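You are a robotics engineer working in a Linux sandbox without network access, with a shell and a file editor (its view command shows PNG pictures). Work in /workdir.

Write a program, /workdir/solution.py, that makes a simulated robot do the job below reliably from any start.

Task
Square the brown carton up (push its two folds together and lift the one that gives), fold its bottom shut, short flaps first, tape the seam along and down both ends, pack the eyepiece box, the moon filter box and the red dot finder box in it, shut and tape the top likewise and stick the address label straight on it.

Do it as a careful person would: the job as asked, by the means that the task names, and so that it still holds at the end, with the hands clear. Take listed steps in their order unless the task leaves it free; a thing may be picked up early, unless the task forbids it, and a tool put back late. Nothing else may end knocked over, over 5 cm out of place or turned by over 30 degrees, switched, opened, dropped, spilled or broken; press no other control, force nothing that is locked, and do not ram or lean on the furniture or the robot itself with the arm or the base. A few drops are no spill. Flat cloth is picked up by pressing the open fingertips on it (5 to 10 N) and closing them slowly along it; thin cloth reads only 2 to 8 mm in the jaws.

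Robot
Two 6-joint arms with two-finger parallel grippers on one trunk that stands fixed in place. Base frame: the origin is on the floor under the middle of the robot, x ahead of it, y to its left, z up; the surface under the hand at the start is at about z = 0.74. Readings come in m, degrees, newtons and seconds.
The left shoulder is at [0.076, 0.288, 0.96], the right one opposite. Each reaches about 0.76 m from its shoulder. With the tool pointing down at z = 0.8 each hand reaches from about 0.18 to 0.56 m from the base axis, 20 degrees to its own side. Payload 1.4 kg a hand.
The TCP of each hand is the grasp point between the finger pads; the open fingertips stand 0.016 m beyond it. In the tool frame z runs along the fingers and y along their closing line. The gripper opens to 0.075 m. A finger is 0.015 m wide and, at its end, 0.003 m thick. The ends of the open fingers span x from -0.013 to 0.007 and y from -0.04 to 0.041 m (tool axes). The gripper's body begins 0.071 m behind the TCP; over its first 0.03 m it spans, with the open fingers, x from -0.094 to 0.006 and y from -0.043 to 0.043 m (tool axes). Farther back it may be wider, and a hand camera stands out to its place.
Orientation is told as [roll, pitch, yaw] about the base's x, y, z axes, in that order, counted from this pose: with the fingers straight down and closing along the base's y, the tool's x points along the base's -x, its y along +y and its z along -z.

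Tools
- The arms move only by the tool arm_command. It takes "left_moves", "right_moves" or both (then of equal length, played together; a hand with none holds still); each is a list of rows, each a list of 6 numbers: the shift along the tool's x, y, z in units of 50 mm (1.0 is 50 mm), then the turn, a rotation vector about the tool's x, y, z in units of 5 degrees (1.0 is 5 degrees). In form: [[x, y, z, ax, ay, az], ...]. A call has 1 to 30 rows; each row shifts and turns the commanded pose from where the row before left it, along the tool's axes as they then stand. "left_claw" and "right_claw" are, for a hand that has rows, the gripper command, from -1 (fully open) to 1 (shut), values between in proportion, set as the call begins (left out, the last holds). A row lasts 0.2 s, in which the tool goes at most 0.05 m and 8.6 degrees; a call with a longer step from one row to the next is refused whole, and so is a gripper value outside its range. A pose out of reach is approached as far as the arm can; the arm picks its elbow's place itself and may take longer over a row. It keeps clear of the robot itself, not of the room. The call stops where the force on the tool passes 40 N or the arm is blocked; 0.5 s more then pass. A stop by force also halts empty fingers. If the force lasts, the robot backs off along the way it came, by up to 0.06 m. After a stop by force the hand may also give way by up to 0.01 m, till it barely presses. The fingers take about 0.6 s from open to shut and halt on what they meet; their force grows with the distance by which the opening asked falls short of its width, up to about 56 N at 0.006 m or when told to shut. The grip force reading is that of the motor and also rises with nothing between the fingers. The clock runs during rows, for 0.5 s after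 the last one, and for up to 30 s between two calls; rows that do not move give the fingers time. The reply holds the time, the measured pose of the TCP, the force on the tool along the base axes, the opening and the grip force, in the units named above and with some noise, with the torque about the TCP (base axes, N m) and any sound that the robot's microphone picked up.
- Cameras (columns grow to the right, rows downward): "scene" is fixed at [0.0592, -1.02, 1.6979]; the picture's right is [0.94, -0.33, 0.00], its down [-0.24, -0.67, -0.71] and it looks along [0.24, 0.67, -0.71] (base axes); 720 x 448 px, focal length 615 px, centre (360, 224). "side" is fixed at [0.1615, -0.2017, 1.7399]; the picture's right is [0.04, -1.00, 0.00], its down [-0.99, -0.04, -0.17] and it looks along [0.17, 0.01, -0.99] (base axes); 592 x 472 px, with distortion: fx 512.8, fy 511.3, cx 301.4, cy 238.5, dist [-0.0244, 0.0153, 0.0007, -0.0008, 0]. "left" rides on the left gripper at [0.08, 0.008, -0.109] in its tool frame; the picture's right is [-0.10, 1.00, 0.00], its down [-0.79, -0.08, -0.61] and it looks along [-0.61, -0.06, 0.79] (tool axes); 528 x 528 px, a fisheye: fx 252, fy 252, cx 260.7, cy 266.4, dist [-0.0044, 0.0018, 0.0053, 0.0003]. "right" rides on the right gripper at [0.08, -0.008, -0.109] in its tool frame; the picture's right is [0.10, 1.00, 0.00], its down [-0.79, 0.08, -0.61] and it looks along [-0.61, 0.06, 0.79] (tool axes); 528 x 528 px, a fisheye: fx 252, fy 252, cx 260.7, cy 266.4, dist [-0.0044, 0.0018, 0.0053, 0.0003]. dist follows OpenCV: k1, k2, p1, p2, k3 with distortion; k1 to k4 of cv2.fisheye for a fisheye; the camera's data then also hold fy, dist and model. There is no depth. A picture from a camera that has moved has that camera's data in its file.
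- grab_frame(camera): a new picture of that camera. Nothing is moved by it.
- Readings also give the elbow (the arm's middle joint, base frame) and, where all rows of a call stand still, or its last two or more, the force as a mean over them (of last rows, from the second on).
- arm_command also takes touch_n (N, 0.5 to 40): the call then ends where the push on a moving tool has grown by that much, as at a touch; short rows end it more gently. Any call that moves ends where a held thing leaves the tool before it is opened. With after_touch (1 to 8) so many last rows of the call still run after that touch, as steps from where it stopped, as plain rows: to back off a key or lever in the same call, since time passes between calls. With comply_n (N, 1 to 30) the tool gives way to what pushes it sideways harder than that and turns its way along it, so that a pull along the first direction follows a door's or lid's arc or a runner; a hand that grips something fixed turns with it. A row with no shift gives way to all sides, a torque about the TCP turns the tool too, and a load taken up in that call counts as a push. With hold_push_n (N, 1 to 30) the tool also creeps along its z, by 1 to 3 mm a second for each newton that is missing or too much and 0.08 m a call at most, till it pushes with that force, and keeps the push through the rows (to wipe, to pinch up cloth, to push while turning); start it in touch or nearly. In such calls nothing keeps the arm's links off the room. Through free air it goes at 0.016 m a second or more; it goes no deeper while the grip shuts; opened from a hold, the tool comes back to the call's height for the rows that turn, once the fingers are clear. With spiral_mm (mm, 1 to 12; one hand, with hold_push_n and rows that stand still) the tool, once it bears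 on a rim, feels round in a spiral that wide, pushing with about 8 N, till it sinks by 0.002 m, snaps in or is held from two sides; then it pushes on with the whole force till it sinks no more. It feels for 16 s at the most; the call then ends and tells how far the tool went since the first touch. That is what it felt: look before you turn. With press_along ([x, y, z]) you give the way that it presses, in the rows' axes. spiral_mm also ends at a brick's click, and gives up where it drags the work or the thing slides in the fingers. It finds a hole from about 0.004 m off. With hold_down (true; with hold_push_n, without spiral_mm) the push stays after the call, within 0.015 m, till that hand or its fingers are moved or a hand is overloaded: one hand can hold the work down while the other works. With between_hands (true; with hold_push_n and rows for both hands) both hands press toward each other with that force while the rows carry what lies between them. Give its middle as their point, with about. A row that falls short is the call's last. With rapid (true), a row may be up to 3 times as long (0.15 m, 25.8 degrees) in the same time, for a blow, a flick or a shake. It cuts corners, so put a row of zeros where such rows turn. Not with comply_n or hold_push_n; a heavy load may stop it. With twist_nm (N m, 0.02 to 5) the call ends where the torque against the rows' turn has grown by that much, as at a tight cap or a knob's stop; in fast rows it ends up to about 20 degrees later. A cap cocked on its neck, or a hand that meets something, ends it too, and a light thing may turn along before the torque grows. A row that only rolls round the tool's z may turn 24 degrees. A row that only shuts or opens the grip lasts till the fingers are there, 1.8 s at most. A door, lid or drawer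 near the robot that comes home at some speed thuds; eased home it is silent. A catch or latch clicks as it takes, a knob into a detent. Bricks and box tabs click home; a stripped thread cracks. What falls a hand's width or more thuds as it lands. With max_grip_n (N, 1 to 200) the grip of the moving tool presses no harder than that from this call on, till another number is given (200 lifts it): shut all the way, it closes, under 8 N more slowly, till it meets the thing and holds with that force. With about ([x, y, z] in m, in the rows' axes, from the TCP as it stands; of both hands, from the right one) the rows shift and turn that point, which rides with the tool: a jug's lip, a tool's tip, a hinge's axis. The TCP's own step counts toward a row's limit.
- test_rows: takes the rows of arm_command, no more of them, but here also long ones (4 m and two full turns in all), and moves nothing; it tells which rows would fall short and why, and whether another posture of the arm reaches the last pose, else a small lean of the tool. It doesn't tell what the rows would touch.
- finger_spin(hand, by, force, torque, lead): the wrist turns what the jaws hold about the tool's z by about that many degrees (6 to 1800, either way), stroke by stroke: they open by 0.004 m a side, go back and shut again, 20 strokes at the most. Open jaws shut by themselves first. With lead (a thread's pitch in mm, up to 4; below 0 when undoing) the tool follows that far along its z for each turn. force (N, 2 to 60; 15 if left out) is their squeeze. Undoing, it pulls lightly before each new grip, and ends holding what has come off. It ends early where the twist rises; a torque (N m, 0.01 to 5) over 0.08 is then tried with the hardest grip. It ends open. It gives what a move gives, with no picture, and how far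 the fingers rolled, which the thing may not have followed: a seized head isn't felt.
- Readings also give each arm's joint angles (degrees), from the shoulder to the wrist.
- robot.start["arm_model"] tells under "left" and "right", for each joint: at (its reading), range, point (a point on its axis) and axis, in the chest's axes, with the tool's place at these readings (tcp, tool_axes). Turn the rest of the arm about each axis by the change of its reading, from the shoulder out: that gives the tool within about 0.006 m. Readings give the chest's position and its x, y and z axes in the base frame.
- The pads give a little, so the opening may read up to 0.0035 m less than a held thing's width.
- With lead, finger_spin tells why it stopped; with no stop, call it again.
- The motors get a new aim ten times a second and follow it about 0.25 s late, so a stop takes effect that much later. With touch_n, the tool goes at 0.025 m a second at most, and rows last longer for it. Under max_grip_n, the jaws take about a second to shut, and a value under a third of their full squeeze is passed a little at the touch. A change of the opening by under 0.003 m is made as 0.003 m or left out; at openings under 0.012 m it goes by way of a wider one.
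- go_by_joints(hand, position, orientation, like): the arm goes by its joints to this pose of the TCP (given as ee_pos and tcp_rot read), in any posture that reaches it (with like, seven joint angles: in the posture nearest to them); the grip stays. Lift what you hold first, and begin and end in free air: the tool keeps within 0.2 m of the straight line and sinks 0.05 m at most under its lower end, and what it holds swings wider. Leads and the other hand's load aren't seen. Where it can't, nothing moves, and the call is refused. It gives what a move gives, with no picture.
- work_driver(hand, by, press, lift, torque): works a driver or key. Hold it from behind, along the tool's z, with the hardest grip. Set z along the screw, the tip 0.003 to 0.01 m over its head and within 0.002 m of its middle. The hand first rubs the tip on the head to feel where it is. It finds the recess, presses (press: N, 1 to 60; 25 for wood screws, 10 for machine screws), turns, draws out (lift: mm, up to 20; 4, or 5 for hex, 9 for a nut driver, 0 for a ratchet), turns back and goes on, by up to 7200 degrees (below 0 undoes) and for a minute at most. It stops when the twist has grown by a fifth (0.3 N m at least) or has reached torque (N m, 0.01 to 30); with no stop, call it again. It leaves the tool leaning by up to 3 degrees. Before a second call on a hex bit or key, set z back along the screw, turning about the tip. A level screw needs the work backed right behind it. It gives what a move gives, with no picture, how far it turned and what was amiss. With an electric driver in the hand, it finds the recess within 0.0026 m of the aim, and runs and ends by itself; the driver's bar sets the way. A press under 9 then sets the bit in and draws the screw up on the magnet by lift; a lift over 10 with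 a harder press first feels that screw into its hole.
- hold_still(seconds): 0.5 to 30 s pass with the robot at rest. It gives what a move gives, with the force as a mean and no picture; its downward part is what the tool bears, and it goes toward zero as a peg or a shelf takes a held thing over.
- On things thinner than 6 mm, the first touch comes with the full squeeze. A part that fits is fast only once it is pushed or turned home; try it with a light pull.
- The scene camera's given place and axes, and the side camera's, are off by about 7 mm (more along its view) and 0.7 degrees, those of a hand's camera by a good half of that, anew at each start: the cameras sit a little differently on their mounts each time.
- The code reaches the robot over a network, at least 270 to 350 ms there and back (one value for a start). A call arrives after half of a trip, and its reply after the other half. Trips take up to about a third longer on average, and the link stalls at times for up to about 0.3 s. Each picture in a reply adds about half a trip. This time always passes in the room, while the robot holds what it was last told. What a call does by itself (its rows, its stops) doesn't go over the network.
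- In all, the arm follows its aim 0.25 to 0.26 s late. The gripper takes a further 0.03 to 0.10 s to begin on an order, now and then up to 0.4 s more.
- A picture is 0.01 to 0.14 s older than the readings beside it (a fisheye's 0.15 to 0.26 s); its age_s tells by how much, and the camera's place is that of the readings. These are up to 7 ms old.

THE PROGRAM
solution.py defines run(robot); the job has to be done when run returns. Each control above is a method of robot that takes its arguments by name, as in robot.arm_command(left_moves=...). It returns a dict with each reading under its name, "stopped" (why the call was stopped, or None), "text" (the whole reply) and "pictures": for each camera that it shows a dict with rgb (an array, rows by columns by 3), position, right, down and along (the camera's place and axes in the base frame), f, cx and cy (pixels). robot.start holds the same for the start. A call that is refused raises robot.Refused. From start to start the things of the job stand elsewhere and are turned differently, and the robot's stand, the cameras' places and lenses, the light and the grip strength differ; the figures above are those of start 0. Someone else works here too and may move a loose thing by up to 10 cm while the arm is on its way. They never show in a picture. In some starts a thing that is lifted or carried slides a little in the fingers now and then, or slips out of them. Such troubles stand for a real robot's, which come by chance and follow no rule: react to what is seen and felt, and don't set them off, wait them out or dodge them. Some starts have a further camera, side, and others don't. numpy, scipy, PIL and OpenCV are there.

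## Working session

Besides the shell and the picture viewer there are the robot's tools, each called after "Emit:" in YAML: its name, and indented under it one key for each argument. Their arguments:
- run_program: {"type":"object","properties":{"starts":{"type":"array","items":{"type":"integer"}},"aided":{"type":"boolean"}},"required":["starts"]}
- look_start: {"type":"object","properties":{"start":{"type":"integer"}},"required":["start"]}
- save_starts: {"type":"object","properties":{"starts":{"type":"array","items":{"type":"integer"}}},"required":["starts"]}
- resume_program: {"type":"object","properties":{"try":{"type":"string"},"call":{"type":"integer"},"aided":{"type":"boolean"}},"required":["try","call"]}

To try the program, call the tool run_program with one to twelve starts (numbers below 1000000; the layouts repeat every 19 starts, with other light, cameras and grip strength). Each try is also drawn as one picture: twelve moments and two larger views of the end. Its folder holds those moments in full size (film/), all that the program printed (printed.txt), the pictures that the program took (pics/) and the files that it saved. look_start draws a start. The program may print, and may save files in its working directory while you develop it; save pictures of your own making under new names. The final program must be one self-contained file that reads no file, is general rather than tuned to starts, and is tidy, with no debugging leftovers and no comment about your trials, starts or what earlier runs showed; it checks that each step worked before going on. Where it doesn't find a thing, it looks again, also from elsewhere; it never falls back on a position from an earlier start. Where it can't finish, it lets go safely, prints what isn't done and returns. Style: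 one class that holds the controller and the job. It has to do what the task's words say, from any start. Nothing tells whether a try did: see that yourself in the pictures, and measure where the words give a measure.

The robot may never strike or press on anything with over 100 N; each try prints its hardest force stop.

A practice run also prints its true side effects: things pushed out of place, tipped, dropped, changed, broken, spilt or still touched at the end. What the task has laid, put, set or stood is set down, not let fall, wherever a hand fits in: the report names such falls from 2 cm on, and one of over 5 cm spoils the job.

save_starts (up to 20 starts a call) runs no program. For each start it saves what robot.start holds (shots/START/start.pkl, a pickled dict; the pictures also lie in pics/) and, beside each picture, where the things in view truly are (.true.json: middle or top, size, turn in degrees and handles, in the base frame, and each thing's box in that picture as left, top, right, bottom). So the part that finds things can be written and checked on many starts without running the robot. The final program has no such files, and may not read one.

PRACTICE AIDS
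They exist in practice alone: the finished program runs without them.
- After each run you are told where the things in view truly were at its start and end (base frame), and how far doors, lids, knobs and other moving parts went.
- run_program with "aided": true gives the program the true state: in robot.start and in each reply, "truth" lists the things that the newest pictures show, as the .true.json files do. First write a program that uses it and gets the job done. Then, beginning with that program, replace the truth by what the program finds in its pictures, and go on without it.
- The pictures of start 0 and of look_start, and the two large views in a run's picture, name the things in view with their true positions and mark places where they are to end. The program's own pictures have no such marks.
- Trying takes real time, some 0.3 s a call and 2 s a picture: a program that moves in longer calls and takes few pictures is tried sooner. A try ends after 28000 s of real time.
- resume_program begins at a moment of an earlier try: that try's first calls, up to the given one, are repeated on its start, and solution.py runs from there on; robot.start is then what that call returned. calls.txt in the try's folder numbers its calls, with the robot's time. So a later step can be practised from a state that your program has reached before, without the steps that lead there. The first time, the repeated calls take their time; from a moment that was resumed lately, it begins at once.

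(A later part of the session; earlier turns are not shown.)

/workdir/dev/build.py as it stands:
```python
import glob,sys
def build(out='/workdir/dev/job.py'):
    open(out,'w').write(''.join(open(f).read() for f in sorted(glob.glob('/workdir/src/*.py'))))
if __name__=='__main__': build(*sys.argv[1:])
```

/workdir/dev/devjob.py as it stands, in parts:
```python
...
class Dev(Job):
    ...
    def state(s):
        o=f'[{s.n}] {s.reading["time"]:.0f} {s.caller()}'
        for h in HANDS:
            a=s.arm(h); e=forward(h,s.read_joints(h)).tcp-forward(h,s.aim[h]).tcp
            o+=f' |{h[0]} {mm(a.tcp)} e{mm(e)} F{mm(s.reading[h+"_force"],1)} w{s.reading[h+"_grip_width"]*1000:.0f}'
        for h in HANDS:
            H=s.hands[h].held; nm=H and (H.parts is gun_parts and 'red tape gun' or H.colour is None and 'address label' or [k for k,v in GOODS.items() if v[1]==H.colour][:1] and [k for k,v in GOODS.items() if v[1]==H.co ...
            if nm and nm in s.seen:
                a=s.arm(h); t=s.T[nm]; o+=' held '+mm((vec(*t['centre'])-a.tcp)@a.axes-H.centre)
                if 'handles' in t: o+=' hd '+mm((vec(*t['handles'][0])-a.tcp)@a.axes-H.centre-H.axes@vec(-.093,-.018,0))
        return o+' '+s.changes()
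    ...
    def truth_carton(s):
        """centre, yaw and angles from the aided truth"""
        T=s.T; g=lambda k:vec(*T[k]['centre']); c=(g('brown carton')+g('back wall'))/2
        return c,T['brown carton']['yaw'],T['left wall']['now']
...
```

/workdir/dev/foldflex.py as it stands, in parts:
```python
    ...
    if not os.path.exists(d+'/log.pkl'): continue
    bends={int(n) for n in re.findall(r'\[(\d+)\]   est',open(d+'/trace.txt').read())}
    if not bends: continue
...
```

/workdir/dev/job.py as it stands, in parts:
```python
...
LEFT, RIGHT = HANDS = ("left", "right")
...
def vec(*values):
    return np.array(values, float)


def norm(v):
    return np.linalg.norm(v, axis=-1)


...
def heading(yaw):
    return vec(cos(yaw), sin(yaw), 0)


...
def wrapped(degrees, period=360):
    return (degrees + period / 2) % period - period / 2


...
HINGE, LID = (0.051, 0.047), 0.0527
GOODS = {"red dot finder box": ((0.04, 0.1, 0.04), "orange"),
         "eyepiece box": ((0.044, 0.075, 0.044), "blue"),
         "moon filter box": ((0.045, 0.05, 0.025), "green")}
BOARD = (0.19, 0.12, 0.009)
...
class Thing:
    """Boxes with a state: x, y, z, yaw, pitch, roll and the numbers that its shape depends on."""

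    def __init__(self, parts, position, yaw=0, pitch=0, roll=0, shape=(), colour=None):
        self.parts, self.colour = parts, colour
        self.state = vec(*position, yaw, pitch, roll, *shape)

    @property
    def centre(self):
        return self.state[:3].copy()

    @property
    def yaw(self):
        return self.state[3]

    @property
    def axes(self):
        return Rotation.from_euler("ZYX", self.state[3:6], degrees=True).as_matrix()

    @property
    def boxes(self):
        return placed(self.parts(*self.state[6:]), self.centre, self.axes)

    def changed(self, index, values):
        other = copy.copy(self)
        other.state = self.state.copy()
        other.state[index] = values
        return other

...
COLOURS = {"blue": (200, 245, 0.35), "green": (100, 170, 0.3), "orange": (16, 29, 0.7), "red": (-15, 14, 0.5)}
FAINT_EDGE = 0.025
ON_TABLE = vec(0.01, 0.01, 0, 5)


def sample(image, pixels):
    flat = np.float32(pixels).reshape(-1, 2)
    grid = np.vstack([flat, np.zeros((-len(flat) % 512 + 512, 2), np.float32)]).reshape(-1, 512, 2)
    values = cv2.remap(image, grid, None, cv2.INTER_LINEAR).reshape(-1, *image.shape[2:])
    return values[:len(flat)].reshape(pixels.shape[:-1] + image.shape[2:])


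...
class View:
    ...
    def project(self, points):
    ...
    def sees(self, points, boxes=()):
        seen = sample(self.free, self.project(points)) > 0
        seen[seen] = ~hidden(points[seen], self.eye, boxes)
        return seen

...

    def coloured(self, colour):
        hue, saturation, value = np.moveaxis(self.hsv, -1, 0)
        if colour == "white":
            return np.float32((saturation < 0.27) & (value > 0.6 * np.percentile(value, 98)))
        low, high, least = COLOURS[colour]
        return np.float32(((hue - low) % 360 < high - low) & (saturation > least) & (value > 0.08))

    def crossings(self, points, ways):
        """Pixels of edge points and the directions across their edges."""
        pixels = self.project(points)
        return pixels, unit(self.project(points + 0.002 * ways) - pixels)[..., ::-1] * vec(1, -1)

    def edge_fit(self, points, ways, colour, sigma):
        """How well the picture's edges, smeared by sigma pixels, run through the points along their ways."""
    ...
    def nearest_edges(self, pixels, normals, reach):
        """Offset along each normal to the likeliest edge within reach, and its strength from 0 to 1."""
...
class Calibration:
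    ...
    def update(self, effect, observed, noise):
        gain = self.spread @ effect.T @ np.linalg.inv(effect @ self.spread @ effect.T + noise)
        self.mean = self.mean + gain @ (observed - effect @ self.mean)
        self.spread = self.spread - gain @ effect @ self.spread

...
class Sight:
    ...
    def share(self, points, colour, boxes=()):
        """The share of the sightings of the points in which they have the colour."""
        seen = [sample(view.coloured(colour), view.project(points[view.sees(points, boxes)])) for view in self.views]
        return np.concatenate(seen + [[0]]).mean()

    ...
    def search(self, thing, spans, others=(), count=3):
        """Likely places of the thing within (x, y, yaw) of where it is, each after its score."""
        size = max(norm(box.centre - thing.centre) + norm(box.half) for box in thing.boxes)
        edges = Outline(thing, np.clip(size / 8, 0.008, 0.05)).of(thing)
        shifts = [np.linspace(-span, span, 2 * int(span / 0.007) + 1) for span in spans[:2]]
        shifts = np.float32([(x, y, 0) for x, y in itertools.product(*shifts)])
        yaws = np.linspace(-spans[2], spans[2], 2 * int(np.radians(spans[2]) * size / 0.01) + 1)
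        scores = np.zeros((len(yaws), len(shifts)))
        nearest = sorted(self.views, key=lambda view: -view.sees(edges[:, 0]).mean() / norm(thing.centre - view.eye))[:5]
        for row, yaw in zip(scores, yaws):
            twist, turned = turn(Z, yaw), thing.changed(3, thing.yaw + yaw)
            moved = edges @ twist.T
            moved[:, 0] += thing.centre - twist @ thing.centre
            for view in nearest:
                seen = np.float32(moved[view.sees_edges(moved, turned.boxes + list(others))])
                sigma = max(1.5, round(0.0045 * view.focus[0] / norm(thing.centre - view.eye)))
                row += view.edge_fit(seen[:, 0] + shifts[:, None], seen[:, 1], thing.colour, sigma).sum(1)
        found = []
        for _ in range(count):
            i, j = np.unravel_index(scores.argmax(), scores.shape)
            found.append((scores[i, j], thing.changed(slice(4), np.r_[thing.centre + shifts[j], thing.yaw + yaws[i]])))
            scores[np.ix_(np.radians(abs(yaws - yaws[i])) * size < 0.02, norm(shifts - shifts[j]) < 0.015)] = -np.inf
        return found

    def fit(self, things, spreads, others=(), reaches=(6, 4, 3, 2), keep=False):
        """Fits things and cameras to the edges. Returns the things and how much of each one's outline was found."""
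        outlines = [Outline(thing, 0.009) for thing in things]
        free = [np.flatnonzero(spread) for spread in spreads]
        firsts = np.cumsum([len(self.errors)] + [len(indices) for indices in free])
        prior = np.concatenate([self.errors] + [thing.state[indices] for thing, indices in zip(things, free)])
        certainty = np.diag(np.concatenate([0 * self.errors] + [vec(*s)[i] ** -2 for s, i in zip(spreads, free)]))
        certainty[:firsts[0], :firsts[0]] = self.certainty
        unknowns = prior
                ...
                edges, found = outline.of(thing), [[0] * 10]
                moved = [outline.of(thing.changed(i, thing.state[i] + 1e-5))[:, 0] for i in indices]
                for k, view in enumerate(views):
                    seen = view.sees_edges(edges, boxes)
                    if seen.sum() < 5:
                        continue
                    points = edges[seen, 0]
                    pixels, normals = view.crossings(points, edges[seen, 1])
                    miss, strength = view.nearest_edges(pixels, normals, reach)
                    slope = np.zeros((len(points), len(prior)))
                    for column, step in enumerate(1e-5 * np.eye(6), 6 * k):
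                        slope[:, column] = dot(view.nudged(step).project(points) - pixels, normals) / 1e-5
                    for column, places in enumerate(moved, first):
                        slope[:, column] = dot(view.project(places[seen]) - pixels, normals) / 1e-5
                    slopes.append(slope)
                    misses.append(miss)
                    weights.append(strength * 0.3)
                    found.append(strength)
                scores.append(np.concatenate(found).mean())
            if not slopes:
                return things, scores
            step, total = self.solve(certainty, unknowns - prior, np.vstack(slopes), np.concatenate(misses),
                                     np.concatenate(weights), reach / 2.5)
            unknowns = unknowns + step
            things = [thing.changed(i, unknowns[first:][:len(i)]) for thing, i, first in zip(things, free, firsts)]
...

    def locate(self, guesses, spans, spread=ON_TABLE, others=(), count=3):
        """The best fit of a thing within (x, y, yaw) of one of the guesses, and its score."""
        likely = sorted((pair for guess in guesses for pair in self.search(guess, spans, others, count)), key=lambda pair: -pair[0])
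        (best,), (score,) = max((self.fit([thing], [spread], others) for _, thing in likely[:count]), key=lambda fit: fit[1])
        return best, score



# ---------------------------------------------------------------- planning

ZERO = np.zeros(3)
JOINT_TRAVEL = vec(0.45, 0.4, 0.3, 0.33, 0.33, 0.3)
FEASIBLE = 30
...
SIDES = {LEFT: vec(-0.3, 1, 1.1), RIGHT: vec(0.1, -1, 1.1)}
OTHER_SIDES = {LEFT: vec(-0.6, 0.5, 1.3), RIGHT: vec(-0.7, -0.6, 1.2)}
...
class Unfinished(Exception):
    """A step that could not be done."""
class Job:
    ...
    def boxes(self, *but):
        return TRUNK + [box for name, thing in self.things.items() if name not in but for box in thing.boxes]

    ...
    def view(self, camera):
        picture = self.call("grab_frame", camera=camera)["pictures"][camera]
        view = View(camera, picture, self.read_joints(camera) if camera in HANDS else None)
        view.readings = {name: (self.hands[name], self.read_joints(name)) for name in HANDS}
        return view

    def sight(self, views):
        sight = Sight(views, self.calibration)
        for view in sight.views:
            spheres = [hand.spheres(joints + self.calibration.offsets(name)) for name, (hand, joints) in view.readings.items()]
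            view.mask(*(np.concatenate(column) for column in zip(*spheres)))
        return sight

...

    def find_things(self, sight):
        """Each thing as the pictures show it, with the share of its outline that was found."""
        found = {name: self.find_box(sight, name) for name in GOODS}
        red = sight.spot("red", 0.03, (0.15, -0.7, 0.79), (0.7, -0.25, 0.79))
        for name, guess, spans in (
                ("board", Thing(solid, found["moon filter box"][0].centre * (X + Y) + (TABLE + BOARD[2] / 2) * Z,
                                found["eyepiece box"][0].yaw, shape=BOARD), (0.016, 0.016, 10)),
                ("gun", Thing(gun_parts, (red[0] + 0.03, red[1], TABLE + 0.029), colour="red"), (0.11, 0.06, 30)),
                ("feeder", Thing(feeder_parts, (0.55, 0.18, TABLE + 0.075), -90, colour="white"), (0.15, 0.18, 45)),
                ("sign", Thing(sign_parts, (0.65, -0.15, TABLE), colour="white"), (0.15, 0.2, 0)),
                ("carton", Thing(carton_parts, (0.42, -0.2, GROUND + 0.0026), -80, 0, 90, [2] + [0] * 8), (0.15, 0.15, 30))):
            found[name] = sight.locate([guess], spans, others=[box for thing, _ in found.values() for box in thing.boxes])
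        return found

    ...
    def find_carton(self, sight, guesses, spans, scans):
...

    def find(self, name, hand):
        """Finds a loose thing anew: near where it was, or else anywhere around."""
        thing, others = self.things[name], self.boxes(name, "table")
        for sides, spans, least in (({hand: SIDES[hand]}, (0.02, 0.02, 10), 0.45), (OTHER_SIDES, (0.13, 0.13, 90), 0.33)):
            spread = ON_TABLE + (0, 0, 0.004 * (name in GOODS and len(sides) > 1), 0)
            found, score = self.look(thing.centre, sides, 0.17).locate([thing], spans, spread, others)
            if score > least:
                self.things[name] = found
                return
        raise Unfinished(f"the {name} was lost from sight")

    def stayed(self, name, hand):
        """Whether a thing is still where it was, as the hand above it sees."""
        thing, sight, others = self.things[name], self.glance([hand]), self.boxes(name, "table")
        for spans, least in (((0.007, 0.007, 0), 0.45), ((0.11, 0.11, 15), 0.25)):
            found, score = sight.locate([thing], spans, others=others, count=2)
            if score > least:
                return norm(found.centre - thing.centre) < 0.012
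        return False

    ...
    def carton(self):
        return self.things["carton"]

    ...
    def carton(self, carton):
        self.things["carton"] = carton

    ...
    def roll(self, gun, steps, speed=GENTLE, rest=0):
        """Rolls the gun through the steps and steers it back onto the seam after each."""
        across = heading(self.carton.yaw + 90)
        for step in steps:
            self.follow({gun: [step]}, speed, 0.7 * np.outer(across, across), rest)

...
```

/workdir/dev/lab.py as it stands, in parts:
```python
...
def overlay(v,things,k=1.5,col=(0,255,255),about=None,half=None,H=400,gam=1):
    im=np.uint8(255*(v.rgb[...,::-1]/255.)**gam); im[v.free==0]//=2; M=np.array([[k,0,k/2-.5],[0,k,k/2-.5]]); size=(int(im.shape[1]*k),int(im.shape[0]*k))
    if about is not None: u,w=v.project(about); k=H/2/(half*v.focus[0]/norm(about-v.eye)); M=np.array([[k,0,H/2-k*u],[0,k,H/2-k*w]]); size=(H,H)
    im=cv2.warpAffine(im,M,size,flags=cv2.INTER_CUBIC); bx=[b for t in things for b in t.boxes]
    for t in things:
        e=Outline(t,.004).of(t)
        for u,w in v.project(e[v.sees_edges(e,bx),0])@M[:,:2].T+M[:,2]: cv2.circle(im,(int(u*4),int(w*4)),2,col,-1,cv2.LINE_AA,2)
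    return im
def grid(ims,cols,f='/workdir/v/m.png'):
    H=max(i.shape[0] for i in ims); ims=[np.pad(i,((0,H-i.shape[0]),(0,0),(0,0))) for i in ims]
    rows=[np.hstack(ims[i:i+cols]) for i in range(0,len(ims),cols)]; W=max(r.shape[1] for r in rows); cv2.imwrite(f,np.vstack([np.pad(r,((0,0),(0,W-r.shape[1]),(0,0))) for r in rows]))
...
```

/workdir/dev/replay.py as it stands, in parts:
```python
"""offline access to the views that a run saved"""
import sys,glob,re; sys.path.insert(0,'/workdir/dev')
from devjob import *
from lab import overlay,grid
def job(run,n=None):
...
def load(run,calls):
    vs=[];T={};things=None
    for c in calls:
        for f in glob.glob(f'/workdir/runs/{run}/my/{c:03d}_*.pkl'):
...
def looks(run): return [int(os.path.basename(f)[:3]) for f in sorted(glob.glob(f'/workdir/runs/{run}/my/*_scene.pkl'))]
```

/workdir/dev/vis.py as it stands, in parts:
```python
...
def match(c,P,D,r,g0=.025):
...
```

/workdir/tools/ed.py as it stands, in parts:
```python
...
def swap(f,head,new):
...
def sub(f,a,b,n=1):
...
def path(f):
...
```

```bash
cd /workdir; python - <<'E'
import sys; sys.path.insert(0,'tools')
from ed import *
sub('c',"""        shifts = [np.linspace(-span, span, 2 * int(span / 0.007) + 1) for span in spans[:2]]
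        shifts = np.float32([(x, y, 0) for x, y in itertools.product(*shifts)])
        yaws = np.linspace(-spans[2], spans[2], 2 * int(np.radians(spans[2]) * size / 0.01) + 1)
""","""        *shifts, yaws = (np.linspace(-span, span, 2 * int(np.ceil(span / step)) + 1)
                         for span, step in zip(spans, (0.007, 0.007, np.degrees(0.009 / size))))
        shifts = np.float32([(x, y, 0) for x, y in itertools.product(*shifts)])
""")
E
python dev/build.py; cat > dev/bench.py <<'E'
"""replays find / stayed on saved views: bench.py KIND(find|stayed) [moved] """
import sys,glob; sys.path.insert(0,'/workdir/dev')
from replay import *
from multiprocessing import Pool
NAMES={'eyep':'eyepiece box','moon':'moon filter box','red ':'red dot finder box','gun ':'gun','feed':'feeder','cart':'carton'}
TRUE={'gun':'red tape gun','feeder':'address label'}
def cases(kind,first='067'):
    for d in sorted(glob.glob('/workdir/runs/*_start*')):
        run=os.path.basename(d)
        if run<first or not os.path.exists(d+'/trace.txt'): continue
        for n,k in re.findall(r'  %s (?:True |False |None |\[.*?\] )?(\d+) (....)'%kind,open(d+'/trace.txt').read()): yield run,int(n),NAMES[k]
class B(Job):
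    def look(s,*a,**k): return s.glance()
    def glance(s,*a):
        if not s.queue: raise Unfinished('no view')
        t=s.sight(s.queue.pop(0)); loc=t.locate
        def locate(*a,**k): r=loc(*a,**k); s.located.append(r); return r
        t.locate=locate; s.last=t; return t
def setup(run,n,wide=False):
    j=B.__new__(B); j.__dict__.update(job(run,n).__dict__); j.located=[]; L=looks(run); has=lambda k:glob.glob(f'/workdir/runs/{run}/my/{k:03d}_*.pkl')
    groups=[]
    while True:
        g=[n]
        while has(g[0]-1) and g[0]-1 not in L: g.insert(0,g[0]-1)
        groups.insert(0,g); prev=max([k for k in L if k<g[0]] or [-99])
        if wide and len(g)==3 and len(groups)==1 and g[0]-prev<=4: n=prev
        else: break
    j.queue=[]; j.TT={}
    for g in groups:
        vs,T,things=load(run,g); j.queue.append(vs); j.TT.update(T)
        if g is groups[0]: j.things=dict(things)
    return j
def true_thing(j,name):
    t=j.TT.get(TRUE.get(name,name)); th=j.things[name]
    return t and th.changed([0,1,3],(*t['centre'][:2],th.yaw+wrapped(t['yaw']-th.yaw,180)))
def one(a):
    kind,moved,(run,n,name)=a; j=setup(run,n,kind=='find')
    if name not in j.things: return
    T=true_thing(j,name) if name!='carton' else j.things[name]
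    if not T: return
    rng=np.random.default_rng(n); t0=time.process_time()
    if moved: j.things[name]=T.changed([0,1,3],T.state[[0,1,3]]+np.r_[heading(rng.uniform(0,360))[:2]*rng.uniform(.02,.1),rng.uniform(-15,15)])
    if moved and kind=='find' and len(j.queue)==1: j.queue*=2
    prior=j.things[name]; res=None
    try: res=j.find(name,LEFT) if kind=='find' else j.stayed(name,LEFT)
    except Unfinished as e: res='lost'
    f,sc=j.located[-1] if kind=='stayed' or res=='lost' else (j.things[name],j.located[-1][1])
    return run,n,name,res,[round(s*100) for _,s in j.located],norm((f.centre-T.centre)[:2])*1000,wrapped(f.yaw-T.yaw,360 if name in('gun','feeder') else 180),norm(prior.centre-T.centre)*1000,time.process_time()-t0
if __name__=='__main__':
    kind,moved=sys.argv[1],'moved' in sys.argv; R=[r for r in Pool(2).map(one,[(kind,moved,c) for c in cases(kind)],1) if r]; pickle.dump(R,open('/tmp/bench.pkl','wb'))
    for name in NAMES.values():
        S=[r for r in R if r[2]==name]
        if not S: continue
        good=[r for r in S if r[5]<8 and abs(r[6])<5]; bad=[r for r in S if r not in good]
        print(name[:6],len(S),'good',len(good),'score',np.percentile([r[4][-1] for r in good] or [0],[0,10,50]),'err',np.percentile([r[5] for r in good] or [0],[50,90]).round(1),'2nd',sum(len(r[4])>1 for r in S),f't{np.mean([r[8] for r in S]):.1f}')
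        for r in bad[:5]: print('    ',r[0],r[1],r[3] if isinstance(r[3],(str,bool,type(None),np.bool_)) else 'ok',r[4],f'e{r[5]:.0f} y{r[6]:.0f} prior{r[7]:.0f}')
E
time python dev/bench.py find; time python dev/bench.py stayed
```

```text
eyepie 8 good 7 score [73.  73.6 78. ] err [2.6 4.3] 2nd 0 t0.1
     072_start2 488 None [78] e8 y1 prior10
moon f 12 good 9 score [67. 67. 71.] err [3.5 4.8] 2nd 1 t0.1
     071_start5 410 None [65] e9 y7 prior4
     072_start2 513 None [72] e9 y1 prior10
     072_start7 390 None [52] e5 y-90 prior3
red do 7 good 6 score [75.  75.  76.5] err [3.1 5.3] 2nd 0 t0.1
     072_start2 461 None [81] e9 y1 prior10
gun 78 good 72 score [39.  53.1 61. ] err [4.9 7.1] 2nd 5 t0.3
     071_start17 270 None [56] e8 y0 prior10
     071_start5 243 None [42, 47] e14 y-0 prior14
     071_start5 635 None [44, 39] e11 y0 prior3
     072_start2 213 None [53] e2 y6 prior5
     072_start7 646 None [46] e18 y-20 prior17
feeder 3 good 3 score [79. 80. 84.] err [2.1 3.4] 2nd 0 t0.1
eyepie 8 good 6 score [68.  68.5 71.5] err [3.8 5.9] 2nd 1 t0.1
     072_start17 359 False [42, 43] e23 y-1 prior2
     072_start2 492 True [63] e10 y1 prior9
moon f 11 good 6 score [43.  43.5 50.5] err [3.7 5.2] 2nd 7 t0.1
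     071_start5 414 True [43, 44] e9 y8 prior10
     072_start0 342 True [34, 35] e11 y7 prior5
     072_start2 517 True [43, 42] e10 y3 prior9
     072_start7 346 False [18, 33] e5 y10 prior55
     072_start7 365 True [53] e2 y-90 prior1
red do 7 good 5 score [63.  63.8 66. ] err [4.3 6. ] 2nd 0 t0.1
     072_start0 268 True [67] e9 y-0 prior7
     072_start2 465 True [79] e10 y0 prior9
gun 71 good 42 score [30. 46. 54.] err [4.7 7.2] 2nd 27 t0.1
     067_start8 167 True [39, 39] e12 y-0 prior5
     067_start8 181 True [38, 38] e12 y-2 prior5
     067_start8 194 True [41, 36] e12 y-1 prior5
     067_start8 207 True [39, 31] e12 y-1 prior5
     067_start8 242 True [40, 39] e12 y-2 prior5
feeder 3 good 3 score [72.  73.8 81. ] err [3.1 3.8] 2nd 0 t0.1
carton 18 good 18 score [51.  52.4 56.5] err [1.3 4.9] 2nd 0 t0.1
real	0m15.579s
user	0m28.575s
sys	0m1.289s

real	0m9.742s
user	0m18.086s
sys	0m0.565s
```

```bash
cd /workdir; cat > /tmp/a.py <<'E'
import sys; sys.path.insert(0,'/workdir/dev')
from bench import *
ims=[]
R=pickle.load(open('/tmp/bench.pkl','rb'))
for r in R:
    if r[2]=='gun' and (r[5]>8 or abs(r[6])>5): print(r[0][1:],r[1],r[3],r[4],f'e{r[5]:.0f} y{r[6]:.0f} p{r[7]:.0f}',end='; ')
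for kind,run,n,name in (('find','071_start5',635,'gun'),('find','072_start7',646,'gun'),('stayed','067_start8',167,'gun'),('stayed','072_start17',359,'eyepiece box'),('stayed','072_start0',342,'moon filter box'),('stayed','072_start7',346,'moon filter box')):
    j=setup(run,n,kind=='find'); getattr(j,kind)(name,LEFT); f=j.located[-1][0]; T=true_thing(j,name)
    for v in j.last.views[:2 if kind=='find' else 1]:
        a=overlay(v,[f],about=T.centre,half=.17 if name=='gun' else .08,H=380); b=overlay(v,[T],col=(255,0,255),about=T.centre,half=.17 if name=='gun' else .08,H=380); ims.append(np.maximum(a,b))
grid(ims,4)
E
python /tmp/a.py
```

```text
67_start8 167 True [39, 39] e12 y-0 p5; 67_start8 181 True [38, 38] e12 y-2 p5; 67_start8 194 True [41, 36] e12 y-1 p5; 67_start8 207 True [39, 31] e12 y-1 p5; 67_start8 242 True [40, 39] e12 y-2 p5; 68_start17 190 True [46] e9 y-1 p8; 68_start5 270 True [38, 32] e11 y-2 p11; 68_start5 317 True [38, 43] e10 y0 p3; 68_start5 369 True [37, 37] e10 y0 p4; 68_start8 161 True [45] e11 y-0 p5; 68_start8 187 True [38, 38] e13 y1 p5; 68_start8 226 True [34, 35] e13 y2 p4; 68_start8 292 False [36, 40] e16 y-0 p2; 68_start8 305 True [32, 34] e14 y1 p5; 71_start17 151 True [37, 46] e15 y-1 p8; 71_start17 169 True [50] e12 y-1 p6; 71_start17 221 True [55] e8 y-0 p8; 71_start17 276 True [50] e13 y-0 p7; 71_start17 387 True [51] e12 y-1 p7; 71_start5 231 False [19, 29] e13 y1 p14; 71_start8 187 True [45] e15 y1 p5; 71_start8 206 True [33, 36] e13 y0 p6; 71_start8 299 True [34, 34] e13 y2 p4; 71_start8 340 True [38, 37] e6 y7 p11; 71_start8 392 True [31, 37] e7 y7 p12; 72_start17 150 True [44, 43] e9 y-1 p8; 72_start17 169 True [47] e12 y-0 p6; 72_start17 550 True [51] e9 y-0 p8; 72_start7 651 True [32, 29] e22 y-25 p22; 
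```

View /workdir/v/m.png

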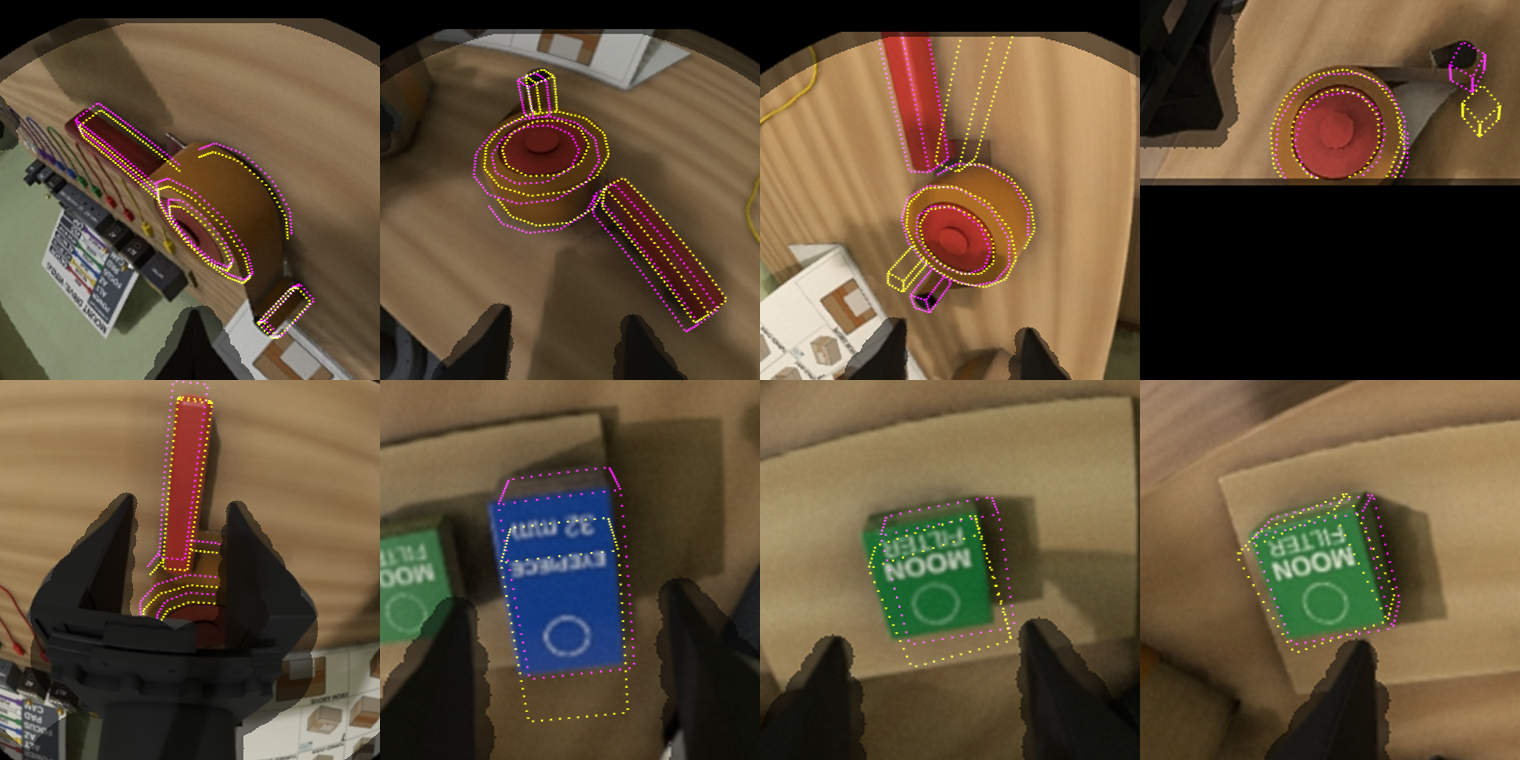

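```bash
cd /workdir; python - <<'E'
import sys; sys.path.insert(0,'tools')
from ed import *
sub('c',"""ON_TABLE = vec(0.01, 0.01, 0, 5)
""","""ON_TABLE = vec(0.01, 0.01, 0, 5)
FACES = np.vstack([np.roll(list(itertools.product((-1, 1), *[np.linspace(-0.8, 0.8, 5)] * 2)), axis, 1) for axis in range(3)])
""")
swap('c','def coloured','''
    def coloured(self, colour):
        if colour not in self.fields:
            hue, saturation, value = np.moveaxis(self.hsv, -1, 0)
            if colour == "white":
                mask = (saturation < 0.27) & (value > 0.6 * np.percentile(value, 98))
            else:
                low, high, least = COLOURS[colour]
                mask = ((hue - low) % 360 < high - low) & (saturation > least) & (value > 0.08)
            self.fields[colour] = cv2.morphologyEx(np.float32(mask), cv2.MORPH_CLOSE, np.ones((5, 5), np.uint8))
        return self.fields[colour]
''')
sub('c',"""                row += view.edge_fit(seen[:, 0] + shifts[:, None], seen[:, 1], thing.colour, sigma).sum(1)
""","""                row += view.edge_fit(seen[:, 0] + shifts[:, None], seen[:, 1], thing.colour, sigma).sum(1)
                if thing.colour and len(seen):
                    face = np.float32(turned.face[view.sees(turned.face, turned.boxes + list(others))])
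                    row += AREA * len(seen) / (len(face) + 5) * sample(view.coloured(thing.colour), view.project(face + shifts[:, None])).sum(1)
""")
sub('c',"FAINT_EDGE = 0.025\n","FAINT_EDGE, AREA = 0.025, 0.3\n")
sub('c',"""FACES = np.vstack([np.roll(list(itertools.product((-1, 1), *[np.linspace(-0.8, 0.8, 5)] * 2)), axis, 1) for axis in range(3)])
""","")
sub('b',"""    def changed(self, index, values):""","""    @property
    def face(self):
        \"\"\"Points on the upper face of its first box, which is the one that has its colour.\"\"\"
        centre, half, axes = self.boxes[0]
        return centre + (vec(*itertools.product(*[np.linspace(-0.85, 0.85, 6)] * 2, [1])) * half) @ axes.T

    def changed(self, index, values):""")
swap('c','def locate','''
    def locate(self, guesses, spans, spread=ON_TABLE, others=(), count=3):
        """The best fit of a thing within (x, y, yaw) of one of the guesses, and its score."""
        likely = sorted((pair for guess in guesses for pair in self.search(guess, spans, others, count)), key=lambda pair: -pair[0])
        found = []
        for _, guess in likely[:count]:
            (thing,), (score,) = self.fit([guess], [spread], others)
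            if thing.colour:
                score *= min(1, 0.2 + self.share(thing.face, thing.colour, thing.boxes + list(others)))
            found.append((thing, score))
        return max(found, key=lambda pair: pair[1])
''')
sub('f',"(0.02, 0.02, 10), 0.45)","(0.028, 0.028, 25), 0.45)")
sub('f',"((0.007, 0.007, 0), 0.45)","((0.014, 0.014, 6), 0.4)")
E
python dev/build.py; sed -i 's/r\[5\]<8 and/r[5]<15 and/' dev/bench.py; python dev/bench.py find; python dev/bench.py stayed
```

```text
eyepie 8 good 7 score [73.  73.6 78. ] err [2.6 4.3] 2nd 0 t0.1
     072_start2 488 None [52] e9 y7 prior10
moon f 12 good 12 score [60. 67. 70.] err [3.9 8.4] 2nd 2 t0.2
red do 7 good 7 score [75. 75. 77.] err [3.3 7.6] 2nd 0 t0.1
gun 78 good 78 score [34.  44.8 60.5] err [4.7 7. ] 2nd 4 t0.4
feeder 3 good 3 score [79. 80. 84.] err [2.1 3.4] 2nd 0 t0.2
eyepie 8 good 8 score [63.  66.5 70.5] err [3.9 7.8] 2nd 0 t0.1
moon f 11 good 9 score [42.  43.6 55. ] err [3.8 7.6] 2nd 1 t0.1
     072_start7 346 False [6, 31] e5 y10 prior55
     072_start7 365 True [46] e2 y-90 prior1
red do 7 good 7 score [63.  63.6 66. ] err [4.8 8.7] 2nd 0 t0.1
gun 71 good 67 score [30.  35.6 49. ] err [ 7.3 12.6] 2nd 26 t0.2
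     068_start8 226 False [39, 38] e23 y-1 prior4
     068_start8 292 False [39, 40] e16 y-0 prior2
     071_start8 392 True [34, 36] e7 y7 prior12
     072_start7 651 False [6, 21] e11 y-12 prior22
feeder 3 good 3 score [72.  73.8 81. ] err [3.1 3.8] 2nd 0 t0.1
carton 18 good 18 score [46.  50.7 57. ] err [1.9 6.5] 2nd 0 t0.2
```

```bash
cd /workdir; python - <<'E'
import sys; sys.path.insert(0,'tools')
from ed import *
sub('c',"""                    miss, strength = view.nearest_edges(pixels, normals, reach)
""","""                    zoom = np.clip(view.focus[0] / np.median(norm(points - view.eye)) / 800, 1, 2.2)
                    miss, strength = view.nearest_edges(pixels, normals, round(reach * zoom))
""")
sub('c',"""                    slopes.append(slope)
                    misses.append(miss)
                    weights.append(strength * 0.3)""","""                    slopes.append(slope / zoom)
                    misses.append(miss / zoom)
                    weights.append(strength * 0.3)""")
E
python dev/build.py; python dev/bench.py find; python dev/bench.py stayed
```

```text
eyepie 8 good 7 score [73.  73.6 78. ] err [2.6 4.3] 2nd 0 t0.1
     072_start2 488 None [52] e9 y7 prior10
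moon f 12 good 11 score [67. 67. 72.] err [4.2 8.7] 2nd 1 t0.1
     072_start7 390 None [47] e6 y-90 prior3
red do 7 good 7 score [74.  74.6 77. ] err [3.3 7.6] 2nd 0 t0.1
gun 78 good 78 score [34.  46.7 61. ] err [4.7 7. ] 2nd 3 t0.3
feeder 3 good 3 score [79. 80. 84.] err [2.1 3.4] 2nd 0 t0.2
eyepie 8 good 8 score [70.  70.7 74.5] err [3.8 7.8] 2nd 0 t0.1
moon f 11 good 9 score [59.  61.4 66. ] err [2.9 7.6] 2nd 1 t0.1
     072_start7 346 False [6, 38] e5 y10 prior55
     072_start7 365 True [48] e2 y90 prior1
red do 7 good 7 score [68.  69.8 71. ] err [4.7 8.8] 2nd 0 t0.1
gun 71 good 68 score [41. 45. 57.] err [ 7.4 12.5] 2nd 4 t0.1
     068_start8 226 False [49] e23 y-0 prior4
     068_start8 292 False [50] e15 y-0 prior2
     072_start7 651 False [8, 24] e11 y-12 prior22
feeder 3 good 3 score [79. 80. 84.] err [3.5 3.8] 2nd 0 t0.1
carton 18 good 18 score [46.  50.7 57. ] err [2.  6.5] 2nd 0 t0.2
```

```bash
cd /workdir; cat > /tmp/a.py <<'E'
import sys; sys.path.insert(0,'/workdir/dev')
from bench import *
ims=[]
for kind,run,n,name in (('find','072_start2',488,'eyepiece box'),('find','072_start7',390,'moon filter box'),('stayed','068_start8',226,'gun'),('stayed','068_start8',292,'gun'),('stayed','072_start7',651,'gun')):
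    j=setup(run,n,kind=='find'); getattr(j,kind)(name,LEFT); f=j.located[-1][0]; T=true_thing(j,name); print([s for _,s in j.located])
    for v in j.last.views[:2 if kind=='find' else 1]:
        k=dict(about=T.centre,half=.2 if name=='gun' else .08,H=340); ims.append(np.maximum(overlay(v,[f],**k),overlay(v,[T],col=(255,0,255),**k)))
grid(ims,4)
E
python /tmp/a.py
```

```text
[np.float64(0.5247073360696072)]
[np.float64(0.46674738870188415)]
[np.float64(0.4878044833572911)]
[np.float64(0.5013791555319342)]
[np.float64(0.07619645933389022), np.float64(0.2412094393944778)]
```

View /workdir/v/m.png

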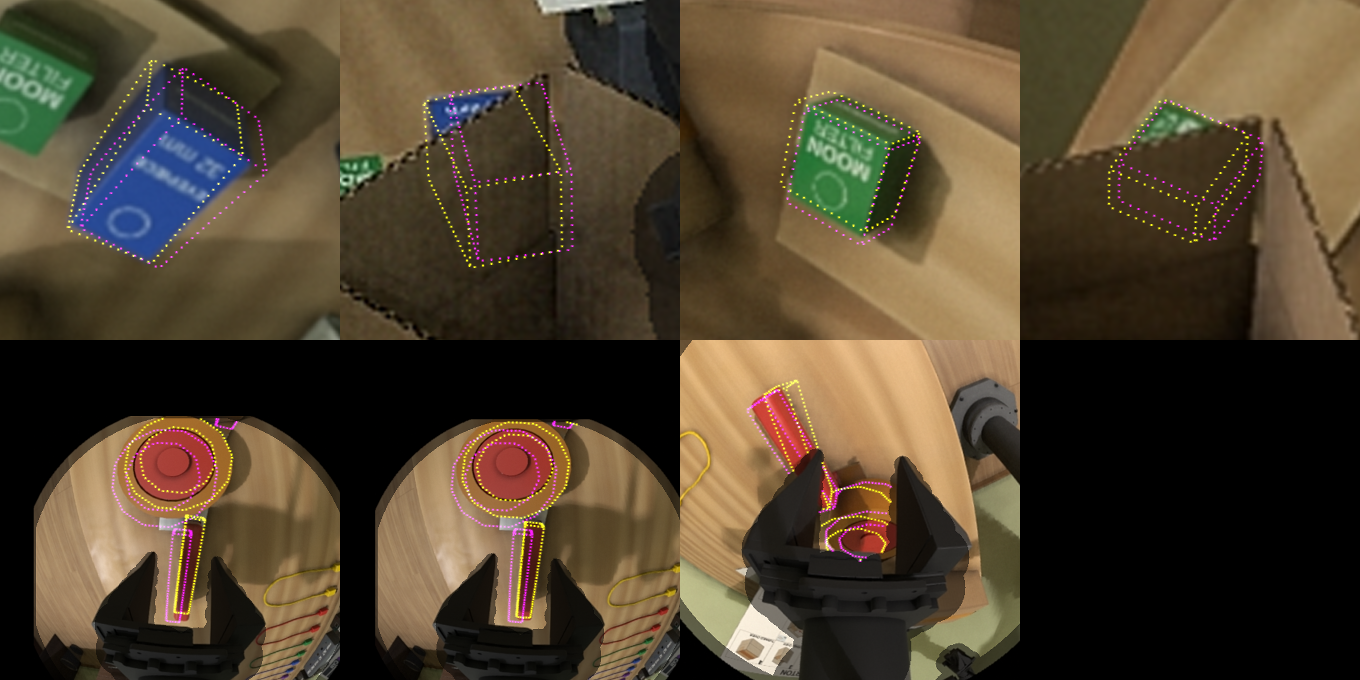

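```bash
cd /workdir; python - <<'E'
import sys; sys.path.insert(0,'tools')
from ed import *
sub('c',"reaches=(6, 4, 3, 2), keep","reaches=(7, 5, 4, 3, 2), keep")
E
python dev/build.py; python dev/bench.py find; python dev/bench.py find moved;  python dev/bench.py stayed moved
```

```text
eyepie 8 good 8 score [65.  70.6 76. ] err [3.  6.2] 2nd 0 t0.1
moon f 12 good 11 score [67. 67. 72.] err [4.2 8.7] 2nd 1 t0.2
     072_start7 390 None [47] e6 y-89 prior3
red do 7 good 7 score [75. 75. 77.] err [3.3 7.6] 2nd 0 t0.1
gun 78 good 78 score [35. 48. 62.] err [4.8 7. ] 2nd 3 t0.4
feeder 3 good 3 score [79. 80. 84.] err [2.1 3.3] 2nd 0 t0.2
eyepie 8 good 8 score [61.  70.1 76. ] err [2.9 5.8] 2nd 7 t0.5
moon f 12 good 11 score [69. 69. 72.] err [3.9 7.5] 2nd 11 t0.4
     072_start17 423 None [5, 47] e6 y90 prior64
red do 7 good 6 score [74.  74.5 76.5] err [3.9 8. ] 2nd 5 t0.6
     068_start12 312 None [58] e15 y1 prior49
gun 78 good 78 score [42.  48.7 62. ] err [4.8 6.8] 2nd 66 t1.7
feeder 3 good 3 score [79. 80. 84.] err [2.1 3.2] 2nd 1 t0.7
eyepie 8 good 7 score [66. 69. 74.] err [3.8 7.3] 2nd 8 t0.2
     071_start5 388 False [7, 9] e45 y1 prior89
moon f 11 good 10 score [55.  57.7 66. ] err [3.7 8. ] 2nd 11 t0.2
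     072_start2 517 False [11, 40] e14 y-8 prior51
red do 7 good 6 score [58. 61. 74.] err [6.9 9.4] 2nd 6 t0.2
     072_start7 291 False [9, 38] e29 y-0 prior59
gun 71 good 64 score [37.  45.3 61. ] err [ 7.7 12.3] 2nd 71 t0.4
     067_start12 179 False [3, 23] e39 y14 prior95
     067_start8 194 False [3, 28] e25 y8 prior89
     067_start8 207 False [18, 44] e18 y-1 prior60
     068_start12 522 False [4, 33] e20 y7 prior72
     068_start8 292 False [19, 48] e21 y-1 prior77
feeder 3 good 3 score [54.  58.6 77. ] err [5.9 8.3] 2nd 2 t0.2
carton 18 good 18 score [51. 52. 58.] err [2.4 6.6] 2nd 17 t0.7
```

```bash
cd /workdir; python - <<'E'
import sys; sys.path.insert(0,'tools')
from ed import *
swap('f','def find','''
    def find(self, name, hand):
        """Finds a loose thing anew: near where it was, or else anywhere around."""
        thing, others = self.things[name], self.boxes(name, "table")
        for sides, least in (({hand: SIDES[hand]}, 0.42), (OTHER_SIDES, 0.33), (SIDES, 0.3)):
            sight, spread = self.look(thing.centre, sides, 0.17), ON_TABLE + (0, 0, 0.004 * (name in GOODS and len(sides) > 1), 0)
            fits = [sight.locate([thing], (0.028, 0.028, 25), spread, others)]
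            if fits[0][1] < 0.6:
                fits.append(sight.locate([thing], (0.13, 0.13, 90), spread, others, 5))
            found, score = max(fits, key=lambda pair: pair[1])
            if score > least:
                if len(sides) > 1 or norm(found.centre - thing.centre) < 0.03:
                    self.things[name] = found
                    return
                thing = found
        raise Unfinished(f"the {name} was lost from sight")
''')
E
python dev/build.py; python dev/bench.py find | grep -v "^ *$";  python dev/bench.py find moved
cat > dev/benchtrack.py <<'E'
"""replays the carton fits: scores of right fits, of fits from a wrong place, and flap angles"""
import sys; sys.path.insert(0,'/workdir/dev')
from bench import *
def tcases(first):
    for d in sorted(glob.glob('/workdir/runs/*_start*')):
        run=os.path.basename(d)
        if run<first or not os.path.exists(d+'/trace.txt'): continue
        last=''
        for l in open(d+'/trace.txt'):
            m=re.match(r'  \d+ (\w+) ',l)
            if m: last=m[1]
            m=re.match(r'  track (\d+) sc\S+ .* W(\d+)/(\d+) fl (\S+) (\{.*\})',l)
            if m: yield run,int(m[1]),last,int(m[3]),eval(m[5]); last='again'
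def one(a):
    run,n,what,W,fl=a; j=setup(run,n); g=j.things['carton']; res=job(run,n); c,yaw,_=res.truth_carton(); t=res.carton
    T=t.changed([0,1,3,6],(*c[:2],t.yaw+wrapped(yaw-t.yaw,180),W)); e='T' if t.centre[2]<.82 else 'B'
    if t.state[5]==0:
        true=[fl.get(k+e,0) for k in('b','l','f','r')]
        if e=='T': true=[true[2],true[1],true[0],true[3]]
        T=T.changed(slice(7,11),true)
    s=j.glance(); rng=np.random.default_rng(n); near=(.035,.035,10)
    f,sc=j.find_carton(s,[T.changed([0,1,3],T.state[[0,1,3]]+rng.uniform(-1,1,3)*(.02,.02,6))],near,())
    w,sw=j.find_carton(s,[T.changed([0,1,3],T.state[[0,1,3]]+np.r_[heading(rng.uniform(0,360))[:2]*rng.uniform(.06,.1),rng.uniform(-20,20)])],near,())
    err=lambda f:max(norm((f.centre-T.centre)[:2])*1000,abs(wrapped(f.yaw-T.yaw))*3)
    ang=None
    if what=='bend':
        flaps=[k for k in range(4) if g.state[7+k]>25 and abs(g.state[7+k]-job(run,n-4).carton.state[7+k])>.01]
        a,sa=j.find_carton(s,[g],near,[(7+k,np.arange(min(0,g.state[7+k]-20),g.state[7+k]+21,4)) for k in flaps]); ang=a.state[7:11],T.state[7:11],sa
    return run,n,what,t.state[5]>0,sc,err(f),sw,err(w),ang
if __name__=='__main__':
    C=[c for c in tcases('068') if len(sys.argv)<2 or c[2]==sys.argv[1]]; R=Pool(2).map(one,C,1); pickle.dump(R,open('/tmp/bencht.pkl','wb'))
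    for lies in (1,0):
        S=[r for r in R if r[3]==lies]
        if not S: continue
        print('lies',lies,len(S),'right',np.percentile([r[4] for r in S if r[5]<12],[0,5,25,50]).round(2),'wrong',np.percentile([r[6] for r in S if r[7]>15],[50,90,97,100]).round(2))
        print('  missed',[(r[0][1:].replace('start',''),r[1],round(r[4]*100),round(r[5])) for r in S if r[5]>=12][:12])
    A=[r for r in R if r[8]]; B_=[r for r in A if abs(r[8][0]-r[8][1]).max()>6]; print('angles',len(A),'bad',len(B_))
    for r in B_[:14]: print('  ',r[0],r[1],mm(r[8][0],1),'true',mm(r[8][1],1),f'{r[8][2]:.2f}/{r[4]:.2f}')
E
time python dev/benchtrack.py
```

```text
eyepie 8 good 8 score [65.  70.6 76. ] err [3.  6.2] 2nd 0 t0.1
moon f 12 good 12 score [65.  65.2 69. ] err [3.9 8.4] 2nd 2 t0.2
red do 7 good 7 score [75. 75. 77.] err [3.3 7.6] 2nd 0 t0.1
gun 78 good 78 score [35. 48. 62.] err [4.8 6.9] 2nd 24 t0.9
feeder 3 good 3 score [79. 80. 84.] err [2.1 3.3] 2nd 0 t0.2
eyepie 8 good 8 score [61.  70.1 76.5] err [3.  5.8] 2nd 7 t0.6
moon f 12 good 11 score [65. 66. 73.] err [3.  5.2] 2nd 12 t0.5
     071_start5 410 None [4, 67, 69] e8 y8 prior90
red do 7 good 7 score [75. 75. 77.] err [3.5 7.6] 2nd 7 t0.8
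gun 78 good 78 score [40.  45.8 63. ] err [4.9 6.9] 2nd 73 t2.5
feeder 3 good 3 score [79. 80. 84.] err [2.1 3.3] 2nd 2 t0.9
lies 1 93 right [0.5  0.52 0.55 0.57] wrong [0.24 0.38 0.42 0.48]
  missed []
lies 0 265 right [0.5  0.54 0.58 0.61] wrong [0.27 0.36 0.39 0.43]
  missed []
angles 115 bad 28
   068_start17 112 -1,53,-3,66 true 0,54,0,56 0.60/0.63
   068_start8 83 5,53,-0,2 true 0,60,0,0 0.59/0.64
   068_start8 121 -2,106,-2,87 true 0,92,0,92 0.58/0.63
   068_start8 138 50,108,2,90 true 51,90,0,90 0.58/0.59
   068_start8 154 50,109,49,88 true 51,88,49,88 0.60/0.60
   071_start1 118 -1,99,-1,89 true 0,91,0,92 0.60/0.62
   071_start1 137 17,86,-0,86 true 7,86,0,87 0.54/0.64
   071_start1 159 19,85,-0,86 true 7,86,0,87 0.50/0.62
   071_start1 182 15,85,0,86 true 8,86,0,87 0.56/0.62
   071_start1 228 17,85,0,86 true 10,86,0,87 0.58/0.64
   071_start2 80 1,52,3,1 true 0,0,0,0 0.28/0.54
   071_start8 180 50,84,49,89 true 50,90,49,90 0.66/0.61
   072_start0 459 13,76,1,92 true 0,77,0,92 0.53/0.54
   072_start0 480 6,77,3,90 true 0,77,0,92 0.52/0.57
real	4m57.588s
user	9m43.946s
sys	0m1.991s
```

```bash
cd /workdir; cat > /tmp/a.py <<'E'
import sys; sys.path.insert(0,'/workdir/dev')
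from bench import *
ims=[]
for run,n in (('068_start8',121),('071_start1',159)):
    j=setup(run,n); g=j.things['carton']; s=j.glance(); flaps=[1,3] if n==121 else [0]
    a,sa=j.find_carton(s,[g],(.035,.035,10),[(7+k,np.arange(min(0,g.state[7+k]-20),g.state[7+k]+21,4)) for k in flaps]); print(g.state[7:11],a.state[7:11])
    for v in s.views: ims.append(overlay(v,[a],about=a.centre+.05*Z,half=.19,H=480,gam=.7))
grid(ims,3)
E
python /tmp/a.py
```

```text
[-1.395 93.73  -0.665 93.73 ] [ -1.583 106.024  -2.053  87.185]
[18.798 85.12  -0.361 86.317] [ 6.591 84.552 -0.238 86.058]
```

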